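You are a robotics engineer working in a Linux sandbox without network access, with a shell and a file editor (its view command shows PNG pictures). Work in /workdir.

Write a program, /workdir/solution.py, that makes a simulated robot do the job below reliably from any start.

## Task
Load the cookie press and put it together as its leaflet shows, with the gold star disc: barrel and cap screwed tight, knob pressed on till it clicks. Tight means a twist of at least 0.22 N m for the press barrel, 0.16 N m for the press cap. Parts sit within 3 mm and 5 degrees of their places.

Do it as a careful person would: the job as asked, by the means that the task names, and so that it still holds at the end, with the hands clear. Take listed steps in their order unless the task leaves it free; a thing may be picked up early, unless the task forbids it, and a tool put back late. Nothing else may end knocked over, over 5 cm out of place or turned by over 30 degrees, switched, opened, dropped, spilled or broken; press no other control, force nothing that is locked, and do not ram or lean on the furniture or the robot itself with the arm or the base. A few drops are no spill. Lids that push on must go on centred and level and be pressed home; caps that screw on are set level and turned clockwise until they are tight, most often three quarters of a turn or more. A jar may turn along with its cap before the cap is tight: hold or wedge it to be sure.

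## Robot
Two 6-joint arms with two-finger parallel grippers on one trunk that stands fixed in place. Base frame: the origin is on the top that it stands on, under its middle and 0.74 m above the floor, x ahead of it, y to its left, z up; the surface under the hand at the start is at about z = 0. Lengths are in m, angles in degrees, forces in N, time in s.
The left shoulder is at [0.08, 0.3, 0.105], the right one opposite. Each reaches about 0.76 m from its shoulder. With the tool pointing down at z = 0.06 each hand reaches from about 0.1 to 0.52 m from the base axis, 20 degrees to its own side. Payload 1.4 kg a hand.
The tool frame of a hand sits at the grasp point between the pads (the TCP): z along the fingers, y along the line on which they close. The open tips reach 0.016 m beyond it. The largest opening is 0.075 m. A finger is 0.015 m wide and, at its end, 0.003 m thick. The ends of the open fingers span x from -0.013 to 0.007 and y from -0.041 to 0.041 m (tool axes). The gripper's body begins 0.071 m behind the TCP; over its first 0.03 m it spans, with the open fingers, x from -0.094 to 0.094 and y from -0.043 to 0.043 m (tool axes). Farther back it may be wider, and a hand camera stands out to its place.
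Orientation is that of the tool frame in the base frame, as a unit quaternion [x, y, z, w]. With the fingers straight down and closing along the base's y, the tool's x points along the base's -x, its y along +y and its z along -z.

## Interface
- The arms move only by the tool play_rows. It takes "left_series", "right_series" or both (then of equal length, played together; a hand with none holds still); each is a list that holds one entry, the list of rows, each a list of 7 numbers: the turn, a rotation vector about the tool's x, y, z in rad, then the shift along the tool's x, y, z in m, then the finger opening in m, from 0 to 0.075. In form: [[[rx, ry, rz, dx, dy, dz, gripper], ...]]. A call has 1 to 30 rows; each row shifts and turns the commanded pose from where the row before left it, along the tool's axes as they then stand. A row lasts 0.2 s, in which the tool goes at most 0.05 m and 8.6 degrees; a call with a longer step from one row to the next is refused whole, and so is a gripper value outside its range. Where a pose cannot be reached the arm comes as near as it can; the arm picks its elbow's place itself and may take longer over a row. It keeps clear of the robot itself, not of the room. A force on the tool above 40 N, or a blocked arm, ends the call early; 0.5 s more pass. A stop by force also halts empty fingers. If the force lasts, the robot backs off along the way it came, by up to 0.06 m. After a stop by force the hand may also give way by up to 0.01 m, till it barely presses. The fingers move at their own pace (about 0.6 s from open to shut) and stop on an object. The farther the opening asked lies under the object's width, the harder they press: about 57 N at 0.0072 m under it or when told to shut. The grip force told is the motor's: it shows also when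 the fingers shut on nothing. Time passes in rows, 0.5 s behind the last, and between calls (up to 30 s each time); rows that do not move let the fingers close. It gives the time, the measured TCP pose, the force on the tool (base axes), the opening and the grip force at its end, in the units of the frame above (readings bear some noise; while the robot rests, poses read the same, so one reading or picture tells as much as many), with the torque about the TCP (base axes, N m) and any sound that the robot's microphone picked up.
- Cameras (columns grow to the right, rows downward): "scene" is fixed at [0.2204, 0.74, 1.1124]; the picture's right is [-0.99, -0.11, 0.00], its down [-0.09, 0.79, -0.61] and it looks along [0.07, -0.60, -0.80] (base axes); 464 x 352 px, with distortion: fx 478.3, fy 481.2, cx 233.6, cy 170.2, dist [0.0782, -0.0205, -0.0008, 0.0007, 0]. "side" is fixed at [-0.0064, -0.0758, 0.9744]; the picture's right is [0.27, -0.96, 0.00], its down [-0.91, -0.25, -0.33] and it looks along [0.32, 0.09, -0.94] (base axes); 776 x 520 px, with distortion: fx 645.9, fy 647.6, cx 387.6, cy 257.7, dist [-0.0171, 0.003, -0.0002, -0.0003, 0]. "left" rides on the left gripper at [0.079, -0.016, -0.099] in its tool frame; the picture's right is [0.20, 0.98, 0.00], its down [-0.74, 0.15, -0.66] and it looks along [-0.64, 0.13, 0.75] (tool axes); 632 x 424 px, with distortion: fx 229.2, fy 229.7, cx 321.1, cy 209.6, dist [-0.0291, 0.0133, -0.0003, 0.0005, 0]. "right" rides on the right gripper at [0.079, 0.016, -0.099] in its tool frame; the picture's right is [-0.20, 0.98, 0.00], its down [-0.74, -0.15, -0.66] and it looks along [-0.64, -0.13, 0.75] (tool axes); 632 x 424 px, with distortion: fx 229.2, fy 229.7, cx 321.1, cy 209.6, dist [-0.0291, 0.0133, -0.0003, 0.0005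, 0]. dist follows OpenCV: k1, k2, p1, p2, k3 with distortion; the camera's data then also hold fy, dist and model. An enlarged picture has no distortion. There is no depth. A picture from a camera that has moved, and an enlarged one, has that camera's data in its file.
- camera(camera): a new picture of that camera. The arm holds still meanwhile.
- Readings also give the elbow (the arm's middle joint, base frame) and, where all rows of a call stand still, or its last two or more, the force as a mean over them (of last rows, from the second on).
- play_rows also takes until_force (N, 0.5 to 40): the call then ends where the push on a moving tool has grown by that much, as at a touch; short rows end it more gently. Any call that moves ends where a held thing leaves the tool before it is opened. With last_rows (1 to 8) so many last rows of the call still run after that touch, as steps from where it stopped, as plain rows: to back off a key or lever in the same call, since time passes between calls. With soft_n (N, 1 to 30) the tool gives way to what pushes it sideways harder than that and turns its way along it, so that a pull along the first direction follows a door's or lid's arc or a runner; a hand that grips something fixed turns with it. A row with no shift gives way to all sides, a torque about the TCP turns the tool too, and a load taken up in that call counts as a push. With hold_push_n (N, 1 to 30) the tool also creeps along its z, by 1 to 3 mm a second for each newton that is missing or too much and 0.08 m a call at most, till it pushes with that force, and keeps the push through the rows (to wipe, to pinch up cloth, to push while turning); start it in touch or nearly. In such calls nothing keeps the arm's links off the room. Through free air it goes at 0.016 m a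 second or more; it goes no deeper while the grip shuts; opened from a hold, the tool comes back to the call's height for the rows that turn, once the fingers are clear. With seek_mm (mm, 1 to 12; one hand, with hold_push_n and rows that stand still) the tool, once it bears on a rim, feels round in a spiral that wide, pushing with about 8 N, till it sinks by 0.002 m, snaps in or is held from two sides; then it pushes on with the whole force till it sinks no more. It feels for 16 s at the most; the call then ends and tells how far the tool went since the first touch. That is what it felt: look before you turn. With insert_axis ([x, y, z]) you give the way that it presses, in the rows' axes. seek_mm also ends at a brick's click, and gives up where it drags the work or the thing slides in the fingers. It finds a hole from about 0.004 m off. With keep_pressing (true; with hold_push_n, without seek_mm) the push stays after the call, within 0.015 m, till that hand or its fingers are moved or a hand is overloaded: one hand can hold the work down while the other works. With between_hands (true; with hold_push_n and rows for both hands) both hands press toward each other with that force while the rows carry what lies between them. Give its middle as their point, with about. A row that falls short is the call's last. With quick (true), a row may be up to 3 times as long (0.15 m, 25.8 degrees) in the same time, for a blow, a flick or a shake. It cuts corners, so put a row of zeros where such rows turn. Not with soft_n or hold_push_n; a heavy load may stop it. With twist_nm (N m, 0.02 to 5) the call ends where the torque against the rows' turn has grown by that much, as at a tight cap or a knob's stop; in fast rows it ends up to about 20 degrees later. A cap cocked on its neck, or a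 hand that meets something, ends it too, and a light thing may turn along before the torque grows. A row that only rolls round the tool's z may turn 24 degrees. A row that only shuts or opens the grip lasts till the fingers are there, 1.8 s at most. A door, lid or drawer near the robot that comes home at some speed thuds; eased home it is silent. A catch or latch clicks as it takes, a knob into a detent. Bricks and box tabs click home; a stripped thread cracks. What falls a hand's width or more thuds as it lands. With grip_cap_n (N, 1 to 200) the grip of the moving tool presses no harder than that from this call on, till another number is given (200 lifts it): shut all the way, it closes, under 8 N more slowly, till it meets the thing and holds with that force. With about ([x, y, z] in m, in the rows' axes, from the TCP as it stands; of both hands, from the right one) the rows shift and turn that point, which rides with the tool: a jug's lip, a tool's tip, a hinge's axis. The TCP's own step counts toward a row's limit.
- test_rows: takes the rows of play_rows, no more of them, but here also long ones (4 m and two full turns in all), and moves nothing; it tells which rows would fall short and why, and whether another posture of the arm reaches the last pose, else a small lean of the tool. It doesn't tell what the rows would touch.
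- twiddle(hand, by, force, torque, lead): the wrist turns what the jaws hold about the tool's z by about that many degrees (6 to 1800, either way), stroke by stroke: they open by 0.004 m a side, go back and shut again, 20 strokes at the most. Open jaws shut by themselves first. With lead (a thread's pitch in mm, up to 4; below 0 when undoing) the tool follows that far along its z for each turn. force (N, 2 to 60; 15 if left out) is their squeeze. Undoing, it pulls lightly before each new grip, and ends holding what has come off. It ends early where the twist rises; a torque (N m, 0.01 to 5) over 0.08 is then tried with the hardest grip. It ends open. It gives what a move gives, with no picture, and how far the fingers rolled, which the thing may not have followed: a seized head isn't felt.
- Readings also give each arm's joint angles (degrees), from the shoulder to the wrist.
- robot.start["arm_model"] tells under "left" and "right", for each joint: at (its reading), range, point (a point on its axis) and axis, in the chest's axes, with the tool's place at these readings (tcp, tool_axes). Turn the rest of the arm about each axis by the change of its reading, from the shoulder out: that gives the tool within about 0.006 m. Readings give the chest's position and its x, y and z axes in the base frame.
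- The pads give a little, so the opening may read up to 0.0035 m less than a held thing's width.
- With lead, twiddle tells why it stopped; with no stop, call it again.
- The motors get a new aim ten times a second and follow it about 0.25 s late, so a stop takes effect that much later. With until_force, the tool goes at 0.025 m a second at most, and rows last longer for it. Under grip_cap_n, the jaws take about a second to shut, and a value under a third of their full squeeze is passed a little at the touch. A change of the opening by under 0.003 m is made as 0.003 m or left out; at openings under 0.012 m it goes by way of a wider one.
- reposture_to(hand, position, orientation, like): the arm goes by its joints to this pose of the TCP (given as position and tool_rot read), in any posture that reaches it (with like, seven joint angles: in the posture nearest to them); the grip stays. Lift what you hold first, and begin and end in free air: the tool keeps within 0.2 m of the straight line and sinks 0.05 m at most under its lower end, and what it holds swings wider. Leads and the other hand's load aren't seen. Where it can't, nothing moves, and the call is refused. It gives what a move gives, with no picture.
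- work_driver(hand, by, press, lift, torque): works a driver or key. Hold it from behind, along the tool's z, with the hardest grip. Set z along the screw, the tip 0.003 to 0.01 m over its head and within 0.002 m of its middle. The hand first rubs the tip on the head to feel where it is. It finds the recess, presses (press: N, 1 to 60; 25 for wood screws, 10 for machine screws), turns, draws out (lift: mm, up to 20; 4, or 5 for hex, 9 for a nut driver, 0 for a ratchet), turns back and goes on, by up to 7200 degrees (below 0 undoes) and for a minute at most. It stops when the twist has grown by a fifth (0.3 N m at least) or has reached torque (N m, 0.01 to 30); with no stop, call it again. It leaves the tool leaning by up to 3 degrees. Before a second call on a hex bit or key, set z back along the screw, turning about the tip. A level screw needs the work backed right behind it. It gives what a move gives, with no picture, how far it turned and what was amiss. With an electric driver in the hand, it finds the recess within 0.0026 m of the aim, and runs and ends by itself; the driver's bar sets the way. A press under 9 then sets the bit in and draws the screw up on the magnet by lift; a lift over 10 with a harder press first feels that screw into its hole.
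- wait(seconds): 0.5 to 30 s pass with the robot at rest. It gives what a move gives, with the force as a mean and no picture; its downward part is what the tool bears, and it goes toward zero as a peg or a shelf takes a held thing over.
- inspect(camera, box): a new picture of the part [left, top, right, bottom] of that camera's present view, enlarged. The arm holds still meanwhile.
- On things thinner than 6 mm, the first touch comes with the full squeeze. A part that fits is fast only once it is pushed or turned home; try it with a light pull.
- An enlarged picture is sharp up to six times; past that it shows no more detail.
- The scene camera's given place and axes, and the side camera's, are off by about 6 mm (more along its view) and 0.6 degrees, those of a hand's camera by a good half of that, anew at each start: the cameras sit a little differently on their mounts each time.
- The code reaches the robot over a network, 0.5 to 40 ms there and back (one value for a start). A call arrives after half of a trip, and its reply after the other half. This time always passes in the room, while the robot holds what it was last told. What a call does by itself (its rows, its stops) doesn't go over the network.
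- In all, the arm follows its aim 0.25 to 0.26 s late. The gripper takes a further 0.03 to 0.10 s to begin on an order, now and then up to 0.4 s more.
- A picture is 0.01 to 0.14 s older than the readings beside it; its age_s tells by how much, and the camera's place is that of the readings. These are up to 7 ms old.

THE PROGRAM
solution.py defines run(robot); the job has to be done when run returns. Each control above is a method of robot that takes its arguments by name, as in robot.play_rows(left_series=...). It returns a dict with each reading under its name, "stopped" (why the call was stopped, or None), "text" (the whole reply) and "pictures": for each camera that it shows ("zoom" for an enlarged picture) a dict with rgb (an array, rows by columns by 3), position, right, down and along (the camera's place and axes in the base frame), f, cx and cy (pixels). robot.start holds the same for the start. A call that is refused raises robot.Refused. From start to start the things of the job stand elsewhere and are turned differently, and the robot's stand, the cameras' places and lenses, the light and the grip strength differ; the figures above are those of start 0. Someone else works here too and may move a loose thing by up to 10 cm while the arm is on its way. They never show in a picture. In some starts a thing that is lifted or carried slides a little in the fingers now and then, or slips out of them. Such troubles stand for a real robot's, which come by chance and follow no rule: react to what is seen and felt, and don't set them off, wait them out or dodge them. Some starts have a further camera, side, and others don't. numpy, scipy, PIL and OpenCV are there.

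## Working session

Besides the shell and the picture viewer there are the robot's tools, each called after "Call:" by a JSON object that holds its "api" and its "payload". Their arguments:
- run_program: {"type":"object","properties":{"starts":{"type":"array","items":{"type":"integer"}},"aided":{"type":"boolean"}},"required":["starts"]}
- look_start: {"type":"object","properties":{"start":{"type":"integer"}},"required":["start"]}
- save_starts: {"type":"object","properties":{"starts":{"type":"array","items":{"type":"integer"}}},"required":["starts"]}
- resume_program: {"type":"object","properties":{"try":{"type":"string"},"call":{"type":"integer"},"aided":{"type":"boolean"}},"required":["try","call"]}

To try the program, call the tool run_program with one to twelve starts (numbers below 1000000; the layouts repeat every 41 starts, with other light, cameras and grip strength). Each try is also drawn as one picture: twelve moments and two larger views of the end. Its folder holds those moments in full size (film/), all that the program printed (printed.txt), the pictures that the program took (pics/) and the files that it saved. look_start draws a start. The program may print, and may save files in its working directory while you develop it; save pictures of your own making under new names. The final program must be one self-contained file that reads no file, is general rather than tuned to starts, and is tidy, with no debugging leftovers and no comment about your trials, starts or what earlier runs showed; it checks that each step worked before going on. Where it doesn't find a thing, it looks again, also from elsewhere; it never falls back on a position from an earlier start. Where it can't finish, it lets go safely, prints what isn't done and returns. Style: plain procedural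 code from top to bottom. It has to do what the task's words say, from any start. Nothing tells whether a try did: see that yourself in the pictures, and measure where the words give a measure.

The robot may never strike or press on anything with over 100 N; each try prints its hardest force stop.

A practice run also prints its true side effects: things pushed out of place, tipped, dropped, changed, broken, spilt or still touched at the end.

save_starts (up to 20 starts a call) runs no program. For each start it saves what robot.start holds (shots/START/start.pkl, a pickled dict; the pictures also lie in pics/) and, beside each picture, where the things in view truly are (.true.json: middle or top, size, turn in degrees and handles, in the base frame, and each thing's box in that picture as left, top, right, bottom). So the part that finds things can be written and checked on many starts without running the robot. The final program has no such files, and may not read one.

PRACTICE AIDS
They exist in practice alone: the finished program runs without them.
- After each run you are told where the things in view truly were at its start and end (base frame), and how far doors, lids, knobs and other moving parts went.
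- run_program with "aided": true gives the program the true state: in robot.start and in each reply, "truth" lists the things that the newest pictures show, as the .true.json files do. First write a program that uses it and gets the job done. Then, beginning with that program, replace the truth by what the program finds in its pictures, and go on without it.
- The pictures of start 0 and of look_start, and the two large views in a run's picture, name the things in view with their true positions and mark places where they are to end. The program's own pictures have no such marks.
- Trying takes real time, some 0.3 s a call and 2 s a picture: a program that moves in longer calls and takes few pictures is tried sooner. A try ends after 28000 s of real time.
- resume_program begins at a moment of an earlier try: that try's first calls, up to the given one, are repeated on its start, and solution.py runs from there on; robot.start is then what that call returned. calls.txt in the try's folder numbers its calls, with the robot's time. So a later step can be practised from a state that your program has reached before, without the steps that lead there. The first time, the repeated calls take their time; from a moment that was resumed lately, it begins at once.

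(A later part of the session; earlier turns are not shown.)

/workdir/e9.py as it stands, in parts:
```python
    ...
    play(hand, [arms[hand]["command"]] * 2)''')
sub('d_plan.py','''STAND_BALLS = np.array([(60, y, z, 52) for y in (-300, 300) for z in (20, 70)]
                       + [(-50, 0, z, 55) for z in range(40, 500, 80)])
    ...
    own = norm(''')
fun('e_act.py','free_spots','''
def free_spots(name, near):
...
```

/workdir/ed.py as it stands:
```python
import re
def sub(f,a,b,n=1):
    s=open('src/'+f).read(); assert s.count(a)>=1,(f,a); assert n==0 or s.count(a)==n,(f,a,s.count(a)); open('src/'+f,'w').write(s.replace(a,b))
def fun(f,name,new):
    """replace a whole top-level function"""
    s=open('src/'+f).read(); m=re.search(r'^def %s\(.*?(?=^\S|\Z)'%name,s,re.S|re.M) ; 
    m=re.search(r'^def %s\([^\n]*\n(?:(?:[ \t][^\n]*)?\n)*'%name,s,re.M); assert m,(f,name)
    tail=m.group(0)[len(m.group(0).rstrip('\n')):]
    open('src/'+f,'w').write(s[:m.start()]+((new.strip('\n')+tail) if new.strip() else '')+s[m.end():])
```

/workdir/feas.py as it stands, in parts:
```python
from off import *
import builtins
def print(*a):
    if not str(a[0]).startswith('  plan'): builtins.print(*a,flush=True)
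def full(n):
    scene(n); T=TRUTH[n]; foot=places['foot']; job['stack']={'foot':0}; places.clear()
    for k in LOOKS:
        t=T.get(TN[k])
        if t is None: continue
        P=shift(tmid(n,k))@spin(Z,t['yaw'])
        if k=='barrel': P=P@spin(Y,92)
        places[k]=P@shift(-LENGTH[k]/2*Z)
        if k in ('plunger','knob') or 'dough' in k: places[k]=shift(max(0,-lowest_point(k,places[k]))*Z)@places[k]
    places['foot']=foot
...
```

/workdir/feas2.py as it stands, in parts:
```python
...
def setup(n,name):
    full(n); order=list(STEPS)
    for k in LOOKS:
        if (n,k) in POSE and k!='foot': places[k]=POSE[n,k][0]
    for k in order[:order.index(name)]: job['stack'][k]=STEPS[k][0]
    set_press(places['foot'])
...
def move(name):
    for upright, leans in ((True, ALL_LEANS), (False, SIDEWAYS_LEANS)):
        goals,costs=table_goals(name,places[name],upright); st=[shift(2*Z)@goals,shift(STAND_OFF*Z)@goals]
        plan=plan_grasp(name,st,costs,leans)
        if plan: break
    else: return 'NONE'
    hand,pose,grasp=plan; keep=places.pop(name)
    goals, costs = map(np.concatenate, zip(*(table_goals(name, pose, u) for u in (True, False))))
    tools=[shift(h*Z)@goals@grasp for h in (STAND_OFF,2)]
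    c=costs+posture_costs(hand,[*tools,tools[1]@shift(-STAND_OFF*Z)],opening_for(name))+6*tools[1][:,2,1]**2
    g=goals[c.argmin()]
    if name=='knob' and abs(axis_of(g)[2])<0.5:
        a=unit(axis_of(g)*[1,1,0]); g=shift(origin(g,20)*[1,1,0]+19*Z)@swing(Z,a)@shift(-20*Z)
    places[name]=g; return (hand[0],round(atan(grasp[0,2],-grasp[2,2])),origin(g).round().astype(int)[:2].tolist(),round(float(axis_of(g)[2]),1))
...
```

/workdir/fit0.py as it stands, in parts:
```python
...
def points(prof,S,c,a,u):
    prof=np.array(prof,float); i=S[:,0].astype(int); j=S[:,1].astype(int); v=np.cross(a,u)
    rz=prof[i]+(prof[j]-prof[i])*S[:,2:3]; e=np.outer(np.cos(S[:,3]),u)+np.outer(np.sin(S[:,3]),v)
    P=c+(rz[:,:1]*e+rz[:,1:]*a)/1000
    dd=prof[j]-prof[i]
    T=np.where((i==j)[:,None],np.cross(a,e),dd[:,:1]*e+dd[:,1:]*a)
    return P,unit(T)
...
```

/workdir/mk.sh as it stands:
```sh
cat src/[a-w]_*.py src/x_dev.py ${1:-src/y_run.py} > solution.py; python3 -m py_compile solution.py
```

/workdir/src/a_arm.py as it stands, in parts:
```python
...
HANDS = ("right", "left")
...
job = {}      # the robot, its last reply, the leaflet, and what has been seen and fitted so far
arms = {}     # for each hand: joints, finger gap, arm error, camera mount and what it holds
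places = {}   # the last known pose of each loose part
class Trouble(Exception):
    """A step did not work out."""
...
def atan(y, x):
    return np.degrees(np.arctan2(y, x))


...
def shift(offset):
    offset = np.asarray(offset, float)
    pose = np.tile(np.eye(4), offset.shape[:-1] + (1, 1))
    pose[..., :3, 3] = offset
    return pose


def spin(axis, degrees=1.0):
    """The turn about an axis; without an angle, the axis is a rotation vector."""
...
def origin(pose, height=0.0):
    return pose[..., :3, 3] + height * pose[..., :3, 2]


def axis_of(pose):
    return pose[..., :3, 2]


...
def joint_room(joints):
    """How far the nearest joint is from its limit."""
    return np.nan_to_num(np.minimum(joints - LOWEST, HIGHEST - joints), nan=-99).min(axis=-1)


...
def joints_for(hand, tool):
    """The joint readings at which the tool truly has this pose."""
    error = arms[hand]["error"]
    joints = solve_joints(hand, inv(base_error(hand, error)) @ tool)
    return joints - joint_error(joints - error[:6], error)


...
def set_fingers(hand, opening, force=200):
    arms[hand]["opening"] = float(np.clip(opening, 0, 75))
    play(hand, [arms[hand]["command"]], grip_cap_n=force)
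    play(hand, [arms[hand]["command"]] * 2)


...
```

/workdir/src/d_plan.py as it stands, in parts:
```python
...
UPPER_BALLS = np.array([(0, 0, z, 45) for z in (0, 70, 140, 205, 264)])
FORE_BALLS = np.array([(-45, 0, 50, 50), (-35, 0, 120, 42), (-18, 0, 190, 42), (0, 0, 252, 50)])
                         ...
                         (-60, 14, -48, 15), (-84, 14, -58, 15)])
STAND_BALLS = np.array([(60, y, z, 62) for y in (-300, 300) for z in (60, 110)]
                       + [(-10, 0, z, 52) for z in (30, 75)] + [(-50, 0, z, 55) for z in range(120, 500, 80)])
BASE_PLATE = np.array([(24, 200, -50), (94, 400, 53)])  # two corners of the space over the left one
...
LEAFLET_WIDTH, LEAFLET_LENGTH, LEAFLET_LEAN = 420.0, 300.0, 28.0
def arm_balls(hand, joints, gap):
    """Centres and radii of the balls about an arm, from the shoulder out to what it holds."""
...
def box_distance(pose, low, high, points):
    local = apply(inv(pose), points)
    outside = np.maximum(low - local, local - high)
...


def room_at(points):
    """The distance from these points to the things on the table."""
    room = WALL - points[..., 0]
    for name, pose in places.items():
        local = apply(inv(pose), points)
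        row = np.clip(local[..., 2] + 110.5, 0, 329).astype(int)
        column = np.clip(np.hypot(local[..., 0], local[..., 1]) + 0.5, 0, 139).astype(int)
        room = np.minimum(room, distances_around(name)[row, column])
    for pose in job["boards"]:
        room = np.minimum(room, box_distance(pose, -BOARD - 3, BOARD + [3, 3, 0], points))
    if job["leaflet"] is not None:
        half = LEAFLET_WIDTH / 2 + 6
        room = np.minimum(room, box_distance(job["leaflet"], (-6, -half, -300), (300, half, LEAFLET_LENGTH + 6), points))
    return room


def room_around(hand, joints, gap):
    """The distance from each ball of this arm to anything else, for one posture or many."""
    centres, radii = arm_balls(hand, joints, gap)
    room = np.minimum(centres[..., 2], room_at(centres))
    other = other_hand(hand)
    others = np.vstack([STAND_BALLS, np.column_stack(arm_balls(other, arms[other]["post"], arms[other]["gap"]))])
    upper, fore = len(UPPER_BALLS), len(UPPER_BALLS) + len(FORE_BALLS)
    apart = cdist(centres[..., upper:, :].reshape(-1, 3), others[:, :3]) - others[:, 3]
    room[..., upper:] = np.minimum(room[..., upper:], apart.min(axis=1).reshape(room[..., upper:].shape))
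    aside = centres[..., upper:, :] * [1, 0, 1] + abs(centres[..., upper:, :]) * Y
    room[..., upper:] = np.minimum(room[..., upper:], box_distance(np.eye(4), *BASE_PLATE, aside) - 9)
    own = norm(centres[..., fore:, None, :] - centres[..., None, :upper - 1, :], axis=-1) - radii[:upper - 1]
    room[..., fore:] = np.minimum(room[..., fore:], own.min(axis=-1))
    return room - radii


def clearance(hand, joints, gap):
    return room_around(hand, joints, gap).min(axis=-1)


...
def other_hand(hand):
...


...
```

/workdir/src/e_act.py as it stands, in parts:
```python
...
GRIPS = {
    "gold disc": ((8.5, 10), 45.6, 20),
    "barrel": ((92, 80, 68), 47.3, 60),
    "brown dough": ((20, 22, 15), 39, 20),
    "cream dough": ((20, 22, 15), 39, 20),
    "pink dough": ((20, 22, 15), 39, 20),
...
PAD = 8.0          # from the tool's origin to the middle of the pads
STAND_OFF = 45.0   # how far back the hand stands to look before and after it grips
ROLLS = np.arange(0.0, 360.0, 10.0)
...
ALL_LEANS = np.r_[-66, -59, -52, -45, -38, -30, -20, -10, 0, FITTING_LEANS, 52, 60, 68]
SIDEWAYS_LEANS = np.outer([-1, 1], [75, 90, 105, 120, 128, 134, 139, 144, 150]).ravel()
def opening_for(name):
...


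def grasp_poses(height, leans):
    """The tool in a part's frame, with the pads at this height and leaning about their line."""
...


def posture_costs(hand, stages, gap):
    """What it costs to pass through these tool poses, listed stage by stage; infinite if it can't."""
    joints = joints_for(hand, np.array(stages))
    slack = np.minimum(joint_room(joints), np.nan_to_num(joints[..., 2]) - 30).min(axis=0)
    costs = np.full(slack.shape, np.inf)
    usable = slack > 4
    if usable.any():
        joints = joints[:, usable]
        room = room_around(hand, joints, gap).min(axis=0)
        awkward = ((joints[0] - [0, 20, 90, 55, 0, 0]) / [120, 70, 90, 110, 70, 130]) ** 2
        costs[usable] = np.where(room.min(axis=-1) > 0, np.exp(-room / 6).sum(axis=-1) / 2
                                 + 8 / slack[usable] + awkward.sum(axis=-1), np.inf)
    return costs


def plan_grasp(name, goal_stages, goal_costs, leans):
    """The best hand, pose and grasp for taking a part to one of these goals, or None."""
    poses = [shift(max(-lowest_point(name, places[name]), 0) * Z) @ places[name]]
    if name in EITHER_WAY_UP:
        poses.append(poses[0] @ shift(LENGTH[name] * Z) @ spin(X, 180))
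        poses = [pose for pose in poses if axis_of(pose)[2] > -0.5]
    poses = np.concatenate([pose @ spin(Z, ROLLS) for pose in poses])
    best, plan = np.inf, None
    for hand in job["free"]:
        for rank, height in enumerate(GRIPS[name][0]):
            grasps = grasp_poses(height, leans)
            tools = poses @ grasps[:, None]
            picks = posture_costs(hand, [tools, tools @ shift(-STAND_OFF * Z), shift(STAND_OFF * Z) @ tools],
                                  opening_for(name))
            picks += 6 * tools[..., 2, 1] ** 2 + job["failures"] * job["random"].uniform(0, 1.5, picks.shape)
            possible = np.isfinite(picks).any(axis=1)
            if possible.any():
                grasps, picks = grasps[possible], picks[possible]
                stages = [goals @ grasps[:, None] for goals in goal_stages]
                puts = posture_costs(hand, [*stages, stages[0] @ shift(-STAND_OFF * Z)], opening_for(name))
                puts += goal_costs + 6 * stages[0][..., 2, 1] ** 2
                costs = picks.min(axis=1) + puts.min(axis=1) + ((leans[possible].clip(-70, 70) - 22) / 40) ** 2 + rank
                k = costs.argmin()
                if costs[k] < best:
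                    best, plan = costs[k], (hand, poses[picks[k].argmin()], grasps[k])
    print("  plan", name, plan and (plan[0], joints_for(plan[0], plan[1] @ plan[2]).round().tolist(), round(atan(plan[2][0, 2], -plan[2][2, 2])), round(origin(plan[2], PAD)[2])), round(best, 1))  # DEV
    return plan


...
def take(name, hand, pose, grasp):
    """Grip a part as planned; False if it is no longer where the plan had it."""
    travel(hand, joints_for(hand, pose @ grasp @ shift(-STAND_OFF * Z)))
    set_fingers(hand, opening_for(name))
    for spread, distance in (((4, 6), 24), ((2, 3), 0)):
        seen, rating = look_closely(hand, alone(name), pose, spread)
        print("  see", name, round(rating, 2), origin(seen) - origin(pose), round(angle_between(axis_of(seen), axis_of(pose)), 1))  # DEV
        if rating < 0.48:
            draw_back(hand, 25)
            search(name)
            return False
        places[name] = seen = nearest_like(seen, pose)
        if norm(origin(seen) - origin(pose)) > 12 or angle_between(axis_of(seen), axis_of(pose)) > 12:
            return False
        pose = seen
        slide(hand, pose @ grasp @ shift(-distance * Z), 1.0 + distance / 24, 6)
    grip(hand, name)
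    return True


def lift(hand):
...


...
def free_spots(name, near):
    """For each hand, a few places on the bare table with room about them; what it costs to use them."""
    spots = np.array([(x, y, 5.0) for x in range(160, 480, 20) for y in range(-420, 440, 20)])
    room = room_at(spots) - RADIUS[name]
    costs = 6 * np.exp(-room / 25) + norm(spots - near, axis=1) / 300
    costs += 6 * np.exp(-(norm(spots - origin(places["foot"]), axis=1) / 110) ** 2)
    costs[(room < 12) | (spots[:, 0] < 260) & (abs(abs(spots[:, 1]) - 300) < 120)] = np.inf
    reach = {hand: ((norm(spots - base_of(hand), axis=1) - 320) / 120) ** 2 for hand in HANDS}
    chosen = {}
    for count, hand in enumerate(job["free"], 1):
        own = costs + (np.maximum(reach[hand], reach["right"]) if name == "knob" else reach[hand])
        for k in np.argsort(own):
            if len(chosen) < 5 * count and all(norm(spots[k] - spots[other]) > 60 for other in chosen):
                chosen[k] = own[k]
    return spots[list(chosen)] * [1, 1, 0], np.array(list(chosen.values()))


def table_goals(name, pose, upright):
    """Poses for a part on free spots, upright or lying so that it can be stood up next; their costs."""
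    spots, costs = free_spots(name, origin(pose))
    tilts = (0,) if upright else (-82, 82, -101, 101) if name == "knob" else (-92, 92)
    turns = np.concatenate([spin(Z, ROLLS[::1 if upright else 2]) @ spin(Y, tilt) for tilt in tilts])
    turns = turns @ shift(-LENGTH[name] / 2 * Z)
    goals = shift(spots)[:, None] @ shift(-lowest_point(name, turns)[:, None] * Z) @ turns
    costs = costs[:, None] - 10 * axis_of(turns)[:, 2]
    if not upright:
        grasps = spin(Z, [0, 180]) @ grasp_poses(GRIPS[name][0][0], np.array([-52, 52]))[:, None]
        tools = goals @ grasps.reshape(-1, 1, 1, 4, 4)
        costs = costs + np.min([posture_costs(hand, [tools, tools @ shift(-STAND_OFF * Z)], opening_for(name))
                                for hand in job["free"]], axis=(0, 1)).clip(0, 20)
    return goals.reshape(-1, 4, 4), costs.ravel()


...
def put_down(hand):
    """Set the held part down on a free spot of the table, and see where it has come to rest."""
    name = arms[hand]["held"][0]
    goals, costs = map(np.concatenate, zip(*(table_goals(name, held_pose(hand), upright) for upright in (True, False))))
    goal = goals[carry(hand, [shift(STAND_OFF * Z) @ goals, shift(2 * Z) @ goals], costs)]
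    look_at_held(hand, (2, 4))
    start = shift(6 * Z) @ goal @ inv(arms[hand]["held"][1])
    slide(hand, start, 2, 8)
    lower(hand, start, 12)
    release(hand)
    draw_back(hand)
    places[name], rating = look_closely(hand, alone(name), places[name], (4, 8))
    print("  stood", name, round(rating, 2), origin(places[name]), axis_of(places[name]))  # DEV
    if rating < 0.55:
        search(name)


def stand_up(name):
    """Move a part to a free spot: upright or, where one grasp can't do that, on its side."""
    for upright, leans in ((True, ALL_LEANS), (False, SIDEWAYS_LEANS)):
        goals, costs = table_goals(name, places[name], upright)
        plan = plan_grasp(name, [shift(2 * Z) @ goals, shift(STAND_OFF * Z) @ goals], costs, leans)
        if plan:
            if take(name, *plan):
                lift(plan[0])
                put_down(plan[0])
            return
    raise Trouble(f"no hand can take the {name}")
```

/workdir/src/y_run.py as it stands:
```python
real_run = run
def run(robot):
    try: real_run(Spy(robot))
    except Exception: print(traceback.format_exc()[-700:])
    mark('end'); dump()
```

```bash
cd /workdir && cat > t31.py <<'E'
from feas2 import *
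import collections
n,name=int(sys.argv[1]),sys.argv[2]
setup(n,name); P=places[name]; print(origin(P),axis_of(P), {k:origin(v).round().tolist() for k,v in places.items()}, [ (origin(b).round(),atan(b[1,0],b[0,0])) for b in job['boards']], origin(job['leaflet']))
grp=np.array(['up']*5+['fore']*4+['wrist']*3+['body']*2+['stalk']*2+['palm']*9+['cam']+(['tip']*7+['gus']*7)*2)
poses=P@spin(Z,ROLLS)
for hand in HANDS:
  for height in GRIPS[name][0]:
    leans=np.r_[ALL_LEANS,SIDEWAYS_LEANS]; grasps=grasp_poses(height,leans); tools=poses@grasps[:,None]
    J=joints_for(hand,np.array([tools,tools@shift(-STAND_OFF*Z),shift(STAND_OFF*Z)@tools]))
    slack=np.minimum(joint_room(J),np.nan_to_num(J[...,2])-30).min(0); u=slack>4
    if not u.any(): continue
    R=room_around(hand,J[:,u],opening_for(name)).min(0); m=R.min(1); L=leans[np.nonzero(u)[0]]
    print(hand,height,u.sum(),[(int(l),round(float(m[L==l].max()),1),str(grp[R[L==l][m[L==l].argmax()].argmin()])) for l in sorted(set(L)) if m[L==l].max()>-15])
E
python3 t31.py 16 knob; python3 t31.py 16 barrel
```

```text
[ 133.51 -357.23    8.92] [-0.01  0.01  1.  ] {'cap': [221.0, -41.0, 119.0], 'gold disc': [221.0, -41.0, 20.0], 'foot': [221.0, -41.0, 0.0], 'collar': [221.0, -41.0, 135.0], 'pink dough': [221.0, -41.0, 72.0], 'brown dough': [221.0, -41.0, 24.0], 'cream dough': [221.0, -41.0, 48.0], 'barrel': [221.0, -41.0, 24.0], 'knob': [134.0, -357.0, 9.0], 'plunger': [221.0, -41.0, 96.0], 'black disc': [338.0, 80.0, 18.0], 'silver disc': [174.0, 80.0, 16.0]} [(array([255., 120.,   0.]), np.float64(0.0)), (array([ 255., -280.,    0.]), np.float64(0.0))] [430.5 -80.    0. ]
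right 20 261 [(-38, -13.5, 'gus'), (-30, -9.5, 'cam'), (-20, -10.3, 'cam'), (-10, -11.1, 'cam'), (0, -12.5, 'palm')]
right 22 254 [(-30, -9.6, 'cam'), (-20, -10.3, 'gus'), (-10, -10.2, 'cam'), (0, -12.4, 'palm')]
right 24 241 [(-30, -9.7, 'cam'), (-20, -8.9, 'gus'), (-10, -9.0, 'gus'), (0, -12.1, 'palm')]
right 17 278 [(-38, -8.5, 'gus'), (-30, -9.4, 'gus'), (-20, -10.3, 'cam'), (-10, -12.3, 'cam'), (0, -12.7, 'palm')]
left 20 44 []
left 22 44 []
left 24 44 []
left 17 45 []
[ 400.77 -151.74   25.03] [ 0.08 -1.   -0.03] {'cap': [251.0, -244.0, 10.0], 'gold disc': [221.0, -41.0, 20.0], 'foot': [221.0, -41.0, 0.0], 'collar': [250.0, -331.0, 10.0], 'pink dough': [295.0, -147.0, -0.0], 'brown dough': [341.0, 176.0, 6.0], 'cream dough': [254.0, 158.0, 10.0], 'barrel': [401.0, -152.0, 25.0], 'knob': [134.0, -357.0, 9.0], 'plunger': [392.0, -295.0, 3.0], 'black disc': [338.0, 80.0, 18.0], 'silver disc': [174.0, 80.0, 16.0]} [(array([255., 120.,   0.]), np.float64(0.0)), (array([ 255., -280.,    0.]), np.float64(0.0))] [430.5 -80.    0. ]
right 92 172 [(-128, -12.0, 'palm'), (-120, -7.5, 'tip'), (-105, -5.3, 'tip'), (-90, -5.3, 'tip'), (-75, -6.1, 'tip'), (-66, -6.6, 'tip'), (-59, -7.0, 'tip'), (-52, -7.7, 'tip'), (60, -11.6, 'gus'), (68, -7.5, 'tip'), (75, -6.1, 'tip'), (90, -5.3, 'tip'), (105, -5.4, 'tip'), (120, -6.6, 'tip'), (128, -14.2, 'wrist')]
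right 80 176 [(-128, -10.6, 'tip'), (-120, -7.1, 'tip'), (-105, -6.0, 'tip'), (-90, -5.6, 'tip'), (-75, -6.7, 'tip'), (-66, -7.1, 'tip'), (-59, -7.2, 'tip'), (-52, -7.3, 'tip'), (-45, -9.4, 'tip'), (60, -11.6, 'gus'), (68, -10.6, 'tip'), (75, -8.2, 'palm'), (90, -5.6, 'tip'), (105, -6.0, 'tip'), (120, -7.1, 'tip')]
right 68 177 [(-128, -10.1, 'gus'), (-120, -6.8, 'tip'), (-105, -6.1, 'tip'), (-90, -5.3, 'tip'), (-75, -6.3, 'tip'), (-66, -6.7, 'tip'), (-59, -6.9, 'tip'), (-52, -6.9, 'tip'), (-45, -8.4, 'tip'), (68, -10.3, 'tip'), (75, -8.0, 'tip'), (90, -5.3, 'tip'), (105, -6.1, 'tip'), (120, -8.2, 'tip')]
left 92 85 [(120, -11.2, 'tip'), (128, -7.3, 'tip'), (134, -7.1, 'tip'), (139, -7.7, 'tip'), (144, -12.8, 'cam')]
left 80 82 [(120, -8.8, 'tip'), (128, -7.1, 'tip'), (134, -7.4, 'tip'), (139, -7.3, 'tip'), (144, -12.3, 'gus')]
left 68 85 [(120, -9.8, 'tip'), (128, -6.7, 'tip'), (134, -7.0, 'tip'), (139, -7.0, 'tip'), (144, -11.3, 'gus')]
```

Call:
{"api": "look_start", "payload": {"start": 16}}

```text
time: 0.0
left_position: [0.3973, 0.2965, 0.1113]
left_tool_rot: [0.0, 1.0, -0.003, -0.011]
left_ft_force: [0.1, 0.0, -0.7]
left_wrist_torque: [-0.03, 0.0, 0.01]
left_finger_gap: 0.0749
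left_grasp_force: 0.1
left_joint angles: [0.4, 25.7, 0.0, 76.3, 79.3, 89.7, 0.4]
left_elbow: [0.1949, 0.2991, 0.3431]
right_position: [0.3979, -0.2969, 0.1193]
right_tool_rot: [0.0, 1.0, 0.002, -0.015]
right_ft_force: [0.6, -0.2, -0.2]
right_wrist_torque: [-0.02, -0.03, 0.01]
right_finger_gap: 0.0749
right_grasp_force: 0.0
right_joint angles: [0.4, 26.4, 0.0, 73.5, 81.8, 89.8, 0.4]
right_elbow: [0.198, -0.2989, 0.3411]
chest position: [0.0002, 0.0001, 0.1049]
chest axes: [[1.0, 0.0, 0.0], [0.0, 1.0, 0.0], [0.0, 0.0, 1.0]]
pictures: runs/039_start16/pics/000_scene.png, runs/039_start16/pics/000_right.png, runs/039_start16/pics/000_left.png, runs/039_start16/pics/000_side.png
```

View /workdir/runs/039_start16/pics/000_side.png

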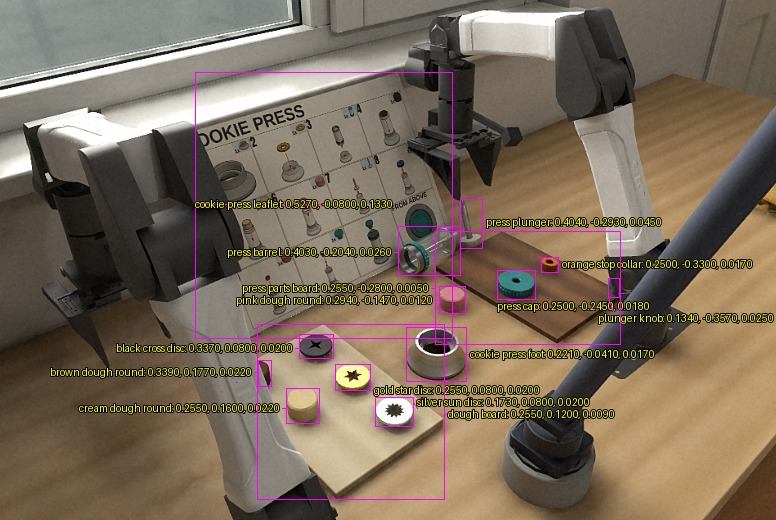

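View /workdir/runs/039_start16/pics/000_right.png

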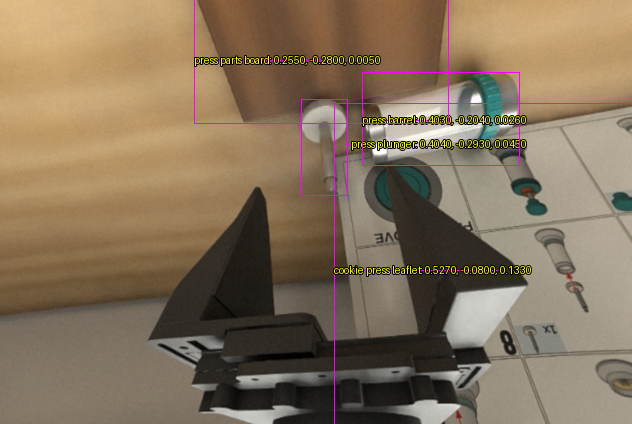

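```bash
cd /workdir && cat > e1.py <<'E'
from ed import *
fun('d_plan.py','room_around','''
def room_around(hand, joints, gap):
    """The distance from each ball of this arm to anything else, for one posture or many."""
    centres, radii = arm_balls(hand, joints, gap)
    room = np.minimum(centres[..., 2], room_at(centres))
    upper, fore = len(UPPER_BALLS), len(UPPER_BALLS) + len(FORE_BALLS)
    other = other_hand(hand)
    outer, other_arm = centres[..., upper:, :], arm_balls(other, arms[other]["post"], arms[other]["gap"])
    mirrored = outer * [1, 0, 1] + abs(outer) * Y
    body = np.minimum(ball_distance(STAND_BALLS[:, :3], STAND_BALLS[:, 3], mirrored),
                      box_distance(np.eye(4), *BASE_PLATE, mirrored) - 9)
    body += np.maximum(radii[upper:] - 22, 0)  # the body's own outline has room to spare for these
    room[..., upper:] = np.minimum.reduce([room[..., upper:], body, ball_distance(*other_arm, outer)])
    own = norm(centres[..., fore:, None, :] - centres[..., None, :upper - 1, :], axis=-1) - radii[:upper - 1]
    room[..., fore:] = np.minimum(room[..., fore:], own.min(axis=-1))
    return room - radii
''')
sub('d_plan.py','def room_at(points):','''def ball_distance(centres, radii, points):
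    return (cdist(points.reshape(-1, 3), centres) - radii).min(axis=1).reshape(points.shape[:-1])


def room_at(points):''')
sub('d_plan.py','[(60, y, z, 62) for y in (-300, 300) for z in (60, 110)]','[(60, 300, z, 62) for z in (60, 110)]')
sub('d_plan.py','''        half = LEAFLET_WIDTH / 2 + 6
        room = np.minimum(room, box_distance(job["leaflet"], (-6, -half, -300), (300, half, LEAFLET_LENGTH + 6), points))''','''        half = LEAFLET_WIDTH / 2 + 6
        room = np.minimum(room, box_distance(job["leaflet"], (0, -half, -300), (300, half, LEAFLET_LENGTH + 6), points))''')
E
python3 e1.py; python3 t31.py 16 knob | tail -n +2; python3 t31.py 16 barrel | tail -n +2 | head -3
```

```text
right 20 261 [(-38, -13.5, 'gus'), (-30, -9.5, 'cam'), (-20, -10.3, 'cam'), (-10, -8.7, 'gus'), (0, -8.5, 'stalk')]
right 22 254 [(-30, -9.6, 'cam'), (-20, -10.3, 'gus'), (-10, -7.6, 'tip'), (0, -8.1, 'tip')]
right 24 241 [(-30, -9.7, 'cam'), (-20, -8.9, 'gus'), (-10, -7.6, 'tip'), (0, -8.2, 'tip')]
right 17 278 [(-38, -8.5, 'gus'), (-30, -9.4, 'gus'), (-20, -9.8, 'gus'), (-10, -11.5, 'gus'), (0, -11.0, 'gus')]
left 20 44 []
left 22 44 []
left 24 44 []
left 17 45 []
right 92 172 [(-128, -12.0, 'palm'), (-120, -5.1, 'gus'), (-105, -3.7, 'tip'), (-90, -3.8, 'tip'), (-75, -4.3, 'tip'), (-66, -4.5, 'tip'), (-59, -4.5, 'tip'), (-52, -7.4, 'palm'), (52, -12.0, 'palm'), (60, -11.0, 'palm'), (68, -7.4, 'tip'), (75, -4.8, 'palm'), (90, -3.8, 'tip'), (105, -3.7, 'tip'), (120, -4.2, 'tip'), (128, -8.2, 'wrist')]
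right 80 176 [(-134, -15.0, 'gus'), (-128, -9.0, 'palm'), (-120, -4.1, 'gus'), (-105, -2.7, 'tip'), (-90, -2.7, 'tip'), (-75, -3.3, 'tip'), (-66, -3.4, 'tip'), (-59, -3.5, 'tip'), (-52, -3.5, 'tip'), (-45, -9.0, 'palm'), (60, -10.0, 'palm'), (68, -10.6, 'tip'), (75, -8.2, 'palm'), (90, -2.7, 'tip'), (105, -2.7, 'tip'), (120, -3.2, 'tip')]
right 68 177 [(-134, -13.9, 'gus'), (-128, -6.9, 'tip'), (-120, -3.0, 'gus'), (-105, -1.6, 'tip'), (-90, -1.7, 'tip'), (-75, -2.2, 'tip'), (-66, -2.4, 'tip'), (-59, -2.4, 'tip'), (-52, -2.4, 'tip'), (-45, -5.2, 'cam'), (68, -10.3, 'tip'), (75, -7.4, 'body'), (90, -1.7, 'tip'), (105, -1.6, 'tip'), (120, -2.2, 'tip')]
```

```bash
cd /workdir && cat > t32.py <<'E'
from feas2 import *
n,name=16,'knob'
setup(n,name); P=places[name]
grp=np.array(['up']*5+['fore']*4+['wrist']*3+['body']*2+['stalk']*2+['palm']*9+['cam']+(['tip']*7+['gus']*7)*2)
poses=P@spin(Z,np.arange(0,360,5.)); hand='right'
out=[]
for height in (17,20,24):
  for cant in (-20,-10,0,10,20):
    leans=np.arange(-45,40,5.); grasps=shift(height*Z)@spin(X,cant)@shift(-height*Z)@grasp_poses(height,leans); tools=poses@grasps[:,None]
    J=joints_for(hand,np.array([tools,tools@shift(-STAND_OFF*Z),shift(STAND_OFF*Z)@tools]))
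    slack=np.minimum(joint_room(J),np.nan_to_num(J[...,2])-30); u=slack.min(0)>2
    R=room_around(hand,J[:,u],48); m=R.min(0).min(1); L=leans[np.nonzero(u)[0]]
    for k in np.argsort(-m)[:2]: out.append((round(m[k],1),height,cant,L[k],J[:,u][0,k].round(),slack[:,u][:,k].round(),R[:,k].min(1).round(),grp[R[:,k].argmin(1)]))
for o in sorted(out,key=lambda o:-o[0])[:14]: print(*o)
print([o for o in out if o[2]==0])
E
python3 t32.py | cut -c1-600
```

```text
4.0 20 20 -5.0 [-36. -12. 140.  69.  -9. -48.] [19.  8.  7.] [ 4. 19.  6.] ['tip' 'gus' 'tip']
4.0 20 20 -5.0 [-34. -12. 140.  70.  -9. -51.] [18.  8.  6.] [ 4. 18.  5.] ['tip' 'gus' 'tip']
3.9 24 20 0.0 [-40. -16. 140.  70. -12. -52.] [18.  7.  6.] [ 4. 15.  5.] ['tip' 'gus' 'tip']
3.3 24 -20 -20.0 [-33.   0. 135.  72.  10.  29.] [16.  6.  5.] [ 3. 22.  8.] ['tip' 'cam' 'cam']
3.3 24 20 -20.0 [-26.  -0. 135.  73.  -3. -40.] [15.  5.  4.] [ 3. 22.  7.] ['tip' 'cam' 'tip']
3.1 24 -20 -15.0 [-30.  -5. 137.  70.  12.  30.] [18.  7.  6.] [ 3. 19.  6.] ['tip' 'cam' 'cam']
3.0 17 20 -15.0 [-32.  -3. 137.  70.  -6. -40.] [18.  8.  7.] [ 3. 15.  4.] ['tip' 'cam' 'cam']
3.0 17 20 -10.0 [-25.  -8. 140.  70.  -4. -52.] [18.  8.  6.] [ 3. 19.  3.] ['tip' 'gus' 'gus']
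2.2 20 -20 -5.0 [-30. -13. 141.  68.  14.  39.] [20.  9.  8.] [ 2. 22. 14.] ['tip' 'tip' 'tip']
2.0 20 -20 0.0 [-37. -15. 141.  70.  13.  55.] [18.  8.  7.] [ 2. 14.  4.] ['tip' 'gus' 'gus']
1.8 17 -10 -20.0 [-45.  -4. 137.  68.   3.  23.] [20. 10.  8.] [ 2. 13.  4.] ['tip' 'cam' 'cam']
1.8 17 -10 -35.0 [-49.  12. 131.  73.  -1.  19.] [15.  5.  4.] [ 2. 21. 10.] ['tip' 'tip' 'tip']
1.8 20 -10 -15.0 [-43.  -9. 139.  67.   4.  24.] [21. 10.  9.] [ 2. 11.  3.] ['cam' 'cam' 'cam']
1.8 20 -10 -20.0 [-45.  -4. 137.  69.   3.  23.] [19.  9.  8.] [ 2. 13.  5.] ['tip' 'cam' 'cam']
[(np.float64(-3.7), 17, 0, np.float64(-45.0), array([-59.,  20., 129.,  75.,  -8.,   9.]), array([13.,  3.,  2.]), array([-4., 11.,  0.]), array(['gus', 'cam', 'cam'], dtype='<U5')), (np.float64(-4.6), 17, 0, np.float64(-45.0), array([-55.,  21., 128.,  75.,  -7.,   8.]), array([13.,  3.,  2.]), array([-5., 10., -2.]), array(['cam', 'cam', 'cam'], dtype='<U5')), (np.float64(-5.8), 20, 0, np.float64(-40.0), array([-58.,  15., 131.,  74.,  -7.,  10.]), array([14.,  4.,  3.]), array([-6., 11.,  1.]), array(['cam', 'cam', 'cam'], dtype='<U5')), (np.float64(-6.2), 20, 0, np.float64(-10.0), array([-
```

```bash
cd /workdir && cat > e1.py <<'E'
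from ed import *
sub('e_act.py','def posture_costs(hand, stages, gap):','def posture_costs(hand, stages, gap, overlap=0):')
sub('e_act.py','room.min(axis=-1) > 0, np.exp','room.min(axis=-1) > -overlap, np.exp')
sub('e_act.py','''def plan_grasp(name, goal_stages, goal_costs, leans):
    """The best hand, pose and grasp for taking a part to one of these goals, or None."""''','''def plan_grasp(name, goal_stages, goal_costs, leans, overlap=0):
    """The best hand, pose and grasp for taking a part to one of these goals, or None.
    In a tight place the hand may use up some of its spare room."""''')
sub('e_act.py','''                                  opening_for(name))
            picks +=''','''                                  opening_for(name) - NARROWER * (overlap > 0), overlap)
            picks +=''')
sub('e_act.py','''STAND_OFF = 45.0 ''','''NARROWER = 8.0     # in a tight place the fingers open this much less
STAND_OFF = 45.0 ''')
sub('e_act.py','''    set_fingers(hand, opening_for(name))
    for spread, distance in''','''    is_tight = clearance(hand, joints_for(hand, pose @ grasp), opening_for(name)) < -0.5
    set_fingers(hand, opening_for(name) - NARROWER * is_tight)
    for spread, distance in''')
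fun('e_act.py','stand_up','''
def plan_move(name):
    """A grasp that takes a part to a free spot: upright or, where none can do that, on its side."""
    for overlap in (0, 3, 7, 12):
        for upright, leans in ((True, ALL_LEANS), (False, SIDEWAYS_LEANS)):
            goals, costs = table_goals(name, places[name], upright)
            plan = plan_grasp(name, [shift(2 * Z) @ goals, shift(STAND_OFF * Z) @ goals], costs, leans, overlap)
            if plan:
                return plan
    raise Trouble(f"no hand can take the {name}")


def stand_up(name):
    hand, pose, grasp = plan_move(name)
    if take(name, hand, pose, grasp):
        lift(hand)
        put_down(hand)
''')
sub('e_act.py','''    tilts = (0,) if upright else (-82, 82, -101, 101) if name == "knob" else (-92, 92)
    turns = np.concatenate([spin(Z, ROLLS[::1 if upright else 2]) @ spin(Y, tilt) for tilt in tilts])''','''    tilts = (0,) if upright else (-92, 92)
    if name == "knob":  # it rights itself from a slant, and can lie on its stem or on its rim
        tilts = (0, -18, 18) if upright else (-64, 64, -101, 101)
    turns = np.concatenate([spin(Z, ROLLS[::2 if tilt else 1]) @ spin(Y, tilt) for tilt in tilts])''')
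sub('e_act.py','np.array([-52, 52])','np.array([-59, 59])')
sub('e_act.py','places[name], (4, 8))','places[name], (4, 10))')
E
python3 e1.py; python3 - <<'E'
s=open('/workdir/feas2.py').read()
a=s.index("    for upright, leans in ((True"); b=s.index("    hand,pose,grasp=plan")
s=s[:a]+"    try: plan=plan_move(name)\n    except Trouble: return 'NONE'\n"+s[b:]
s=s.replace("""    if name=='knob' and abs(axis_of(g)[2])<0.5:
""","""    if name=='knob' and axis_of(g)[2]>0.9: g=shift(origin(g)*[1,1,0])
    if name=='knob' and axis_of(g)[2]<0:
""")
open('/workdir/feas2.py','w').write(s)
E
sed -i 's/^import builtins/import builtins, off/; s/^def full(n):/off.print=print\ndef full(n):/' feas.py
(time python3 feas2.py same knob 0 31 | grep -v '  plan' | cut -c1-260) > my/f1.txt 2>&1 &
(time python3 feas2.py true knob,barrel,plunger,cap 0 31 | grep -v '  plan' | cut -c1-260) 2>&1; wait; cat my/f1.txt
```

```text
knob bad 0 moves 8 25s
barrel bad 0 moves 36 23s
plunger bad 0 moves 0 6s
cap bad 0 moves 0 5s

real	0m59.749s
user	0m56.456s
sys	0m1.804s
   23 knob [ 158. -347.] 180 [-0. -0. -1.] [('r', 144, [243, 165], 0.0), ('l', 60, [239, 185], 1.0), ('r', 31, [160, 180], 1.0), ('r', 31, [160, 180], 1.0), 'LOOP']
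knob bad 1 moves 35 91s

real	1m31.950s
user	1m20.596s
sys	0m9.507s
```

```bash
cd /workdir && cat > e1.py <<'E'
from ed import *
sub('e_act.py','''    chosen = {}
''','''    if name == "knob":  # the right hand fits it, while the left arm is at the press
        costs += np.maximum(spots[:, 1] - origin(places["foot"])[1], 0) / 50
        reach["left"] = np.maximum(reach["left"], reach["right"])
    chosen = {}
''')
sub('e_act.py','own = costs + (np.maximum(reach[hand], reach["right"]) if name == "knob" else reach[hand])','own = costs + reach[hand]')
E
python3 e1.py
(time python3 feas2.py any knob,barrel 0 31 1 | grep -v '  plan' | cut -c1-260; python3 feas2.py same knob 0 31 0 | grep -v '  plan' | cut -c1-260 ) > my/f1.txt 2>&1 &
(time python3 feas2.py any "knob,plunger,cap,collar,gold disc,brown dough,pink dough" 0 31 2| grep -v '  plan' | cut -c1-260) 2>&1; wait; cat my/f1.txt
```

```text
knob bad 0 moves 35 73s
plunger bad 0 moves 2 5s
cap bad 0 moves 2 5s
collar bad 0 moves 2 4s
gold disc bad 0 moves 2 5s
brown dough bad 0 moves 0 6s
pink dough bad 0 moves 1 7s

real	1m45.910s
user	1m38.036s
sys	0m5.331s
   9 knob [ 352. -125.] 180 [-0. -0. -1.] [('l', -139, [205, -80], 0.0), ('r', 90, [307, -415], 0.4), ('r', 52, [318, -416], 1.0), 'fit']
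knob bad 1 moves 29 72s
barrel bad 0 moves 36 20s

real	1m32.305s
user	1m23.377s
sys	0m7.098s
knob bad 0 moves 33 57s
```

```bash
cd /workdir && sh mk.sh && grep -c . solution.py && grep -n "def plan_move" solution.py
```

```text
1559
1355:def plan_move(name):
```

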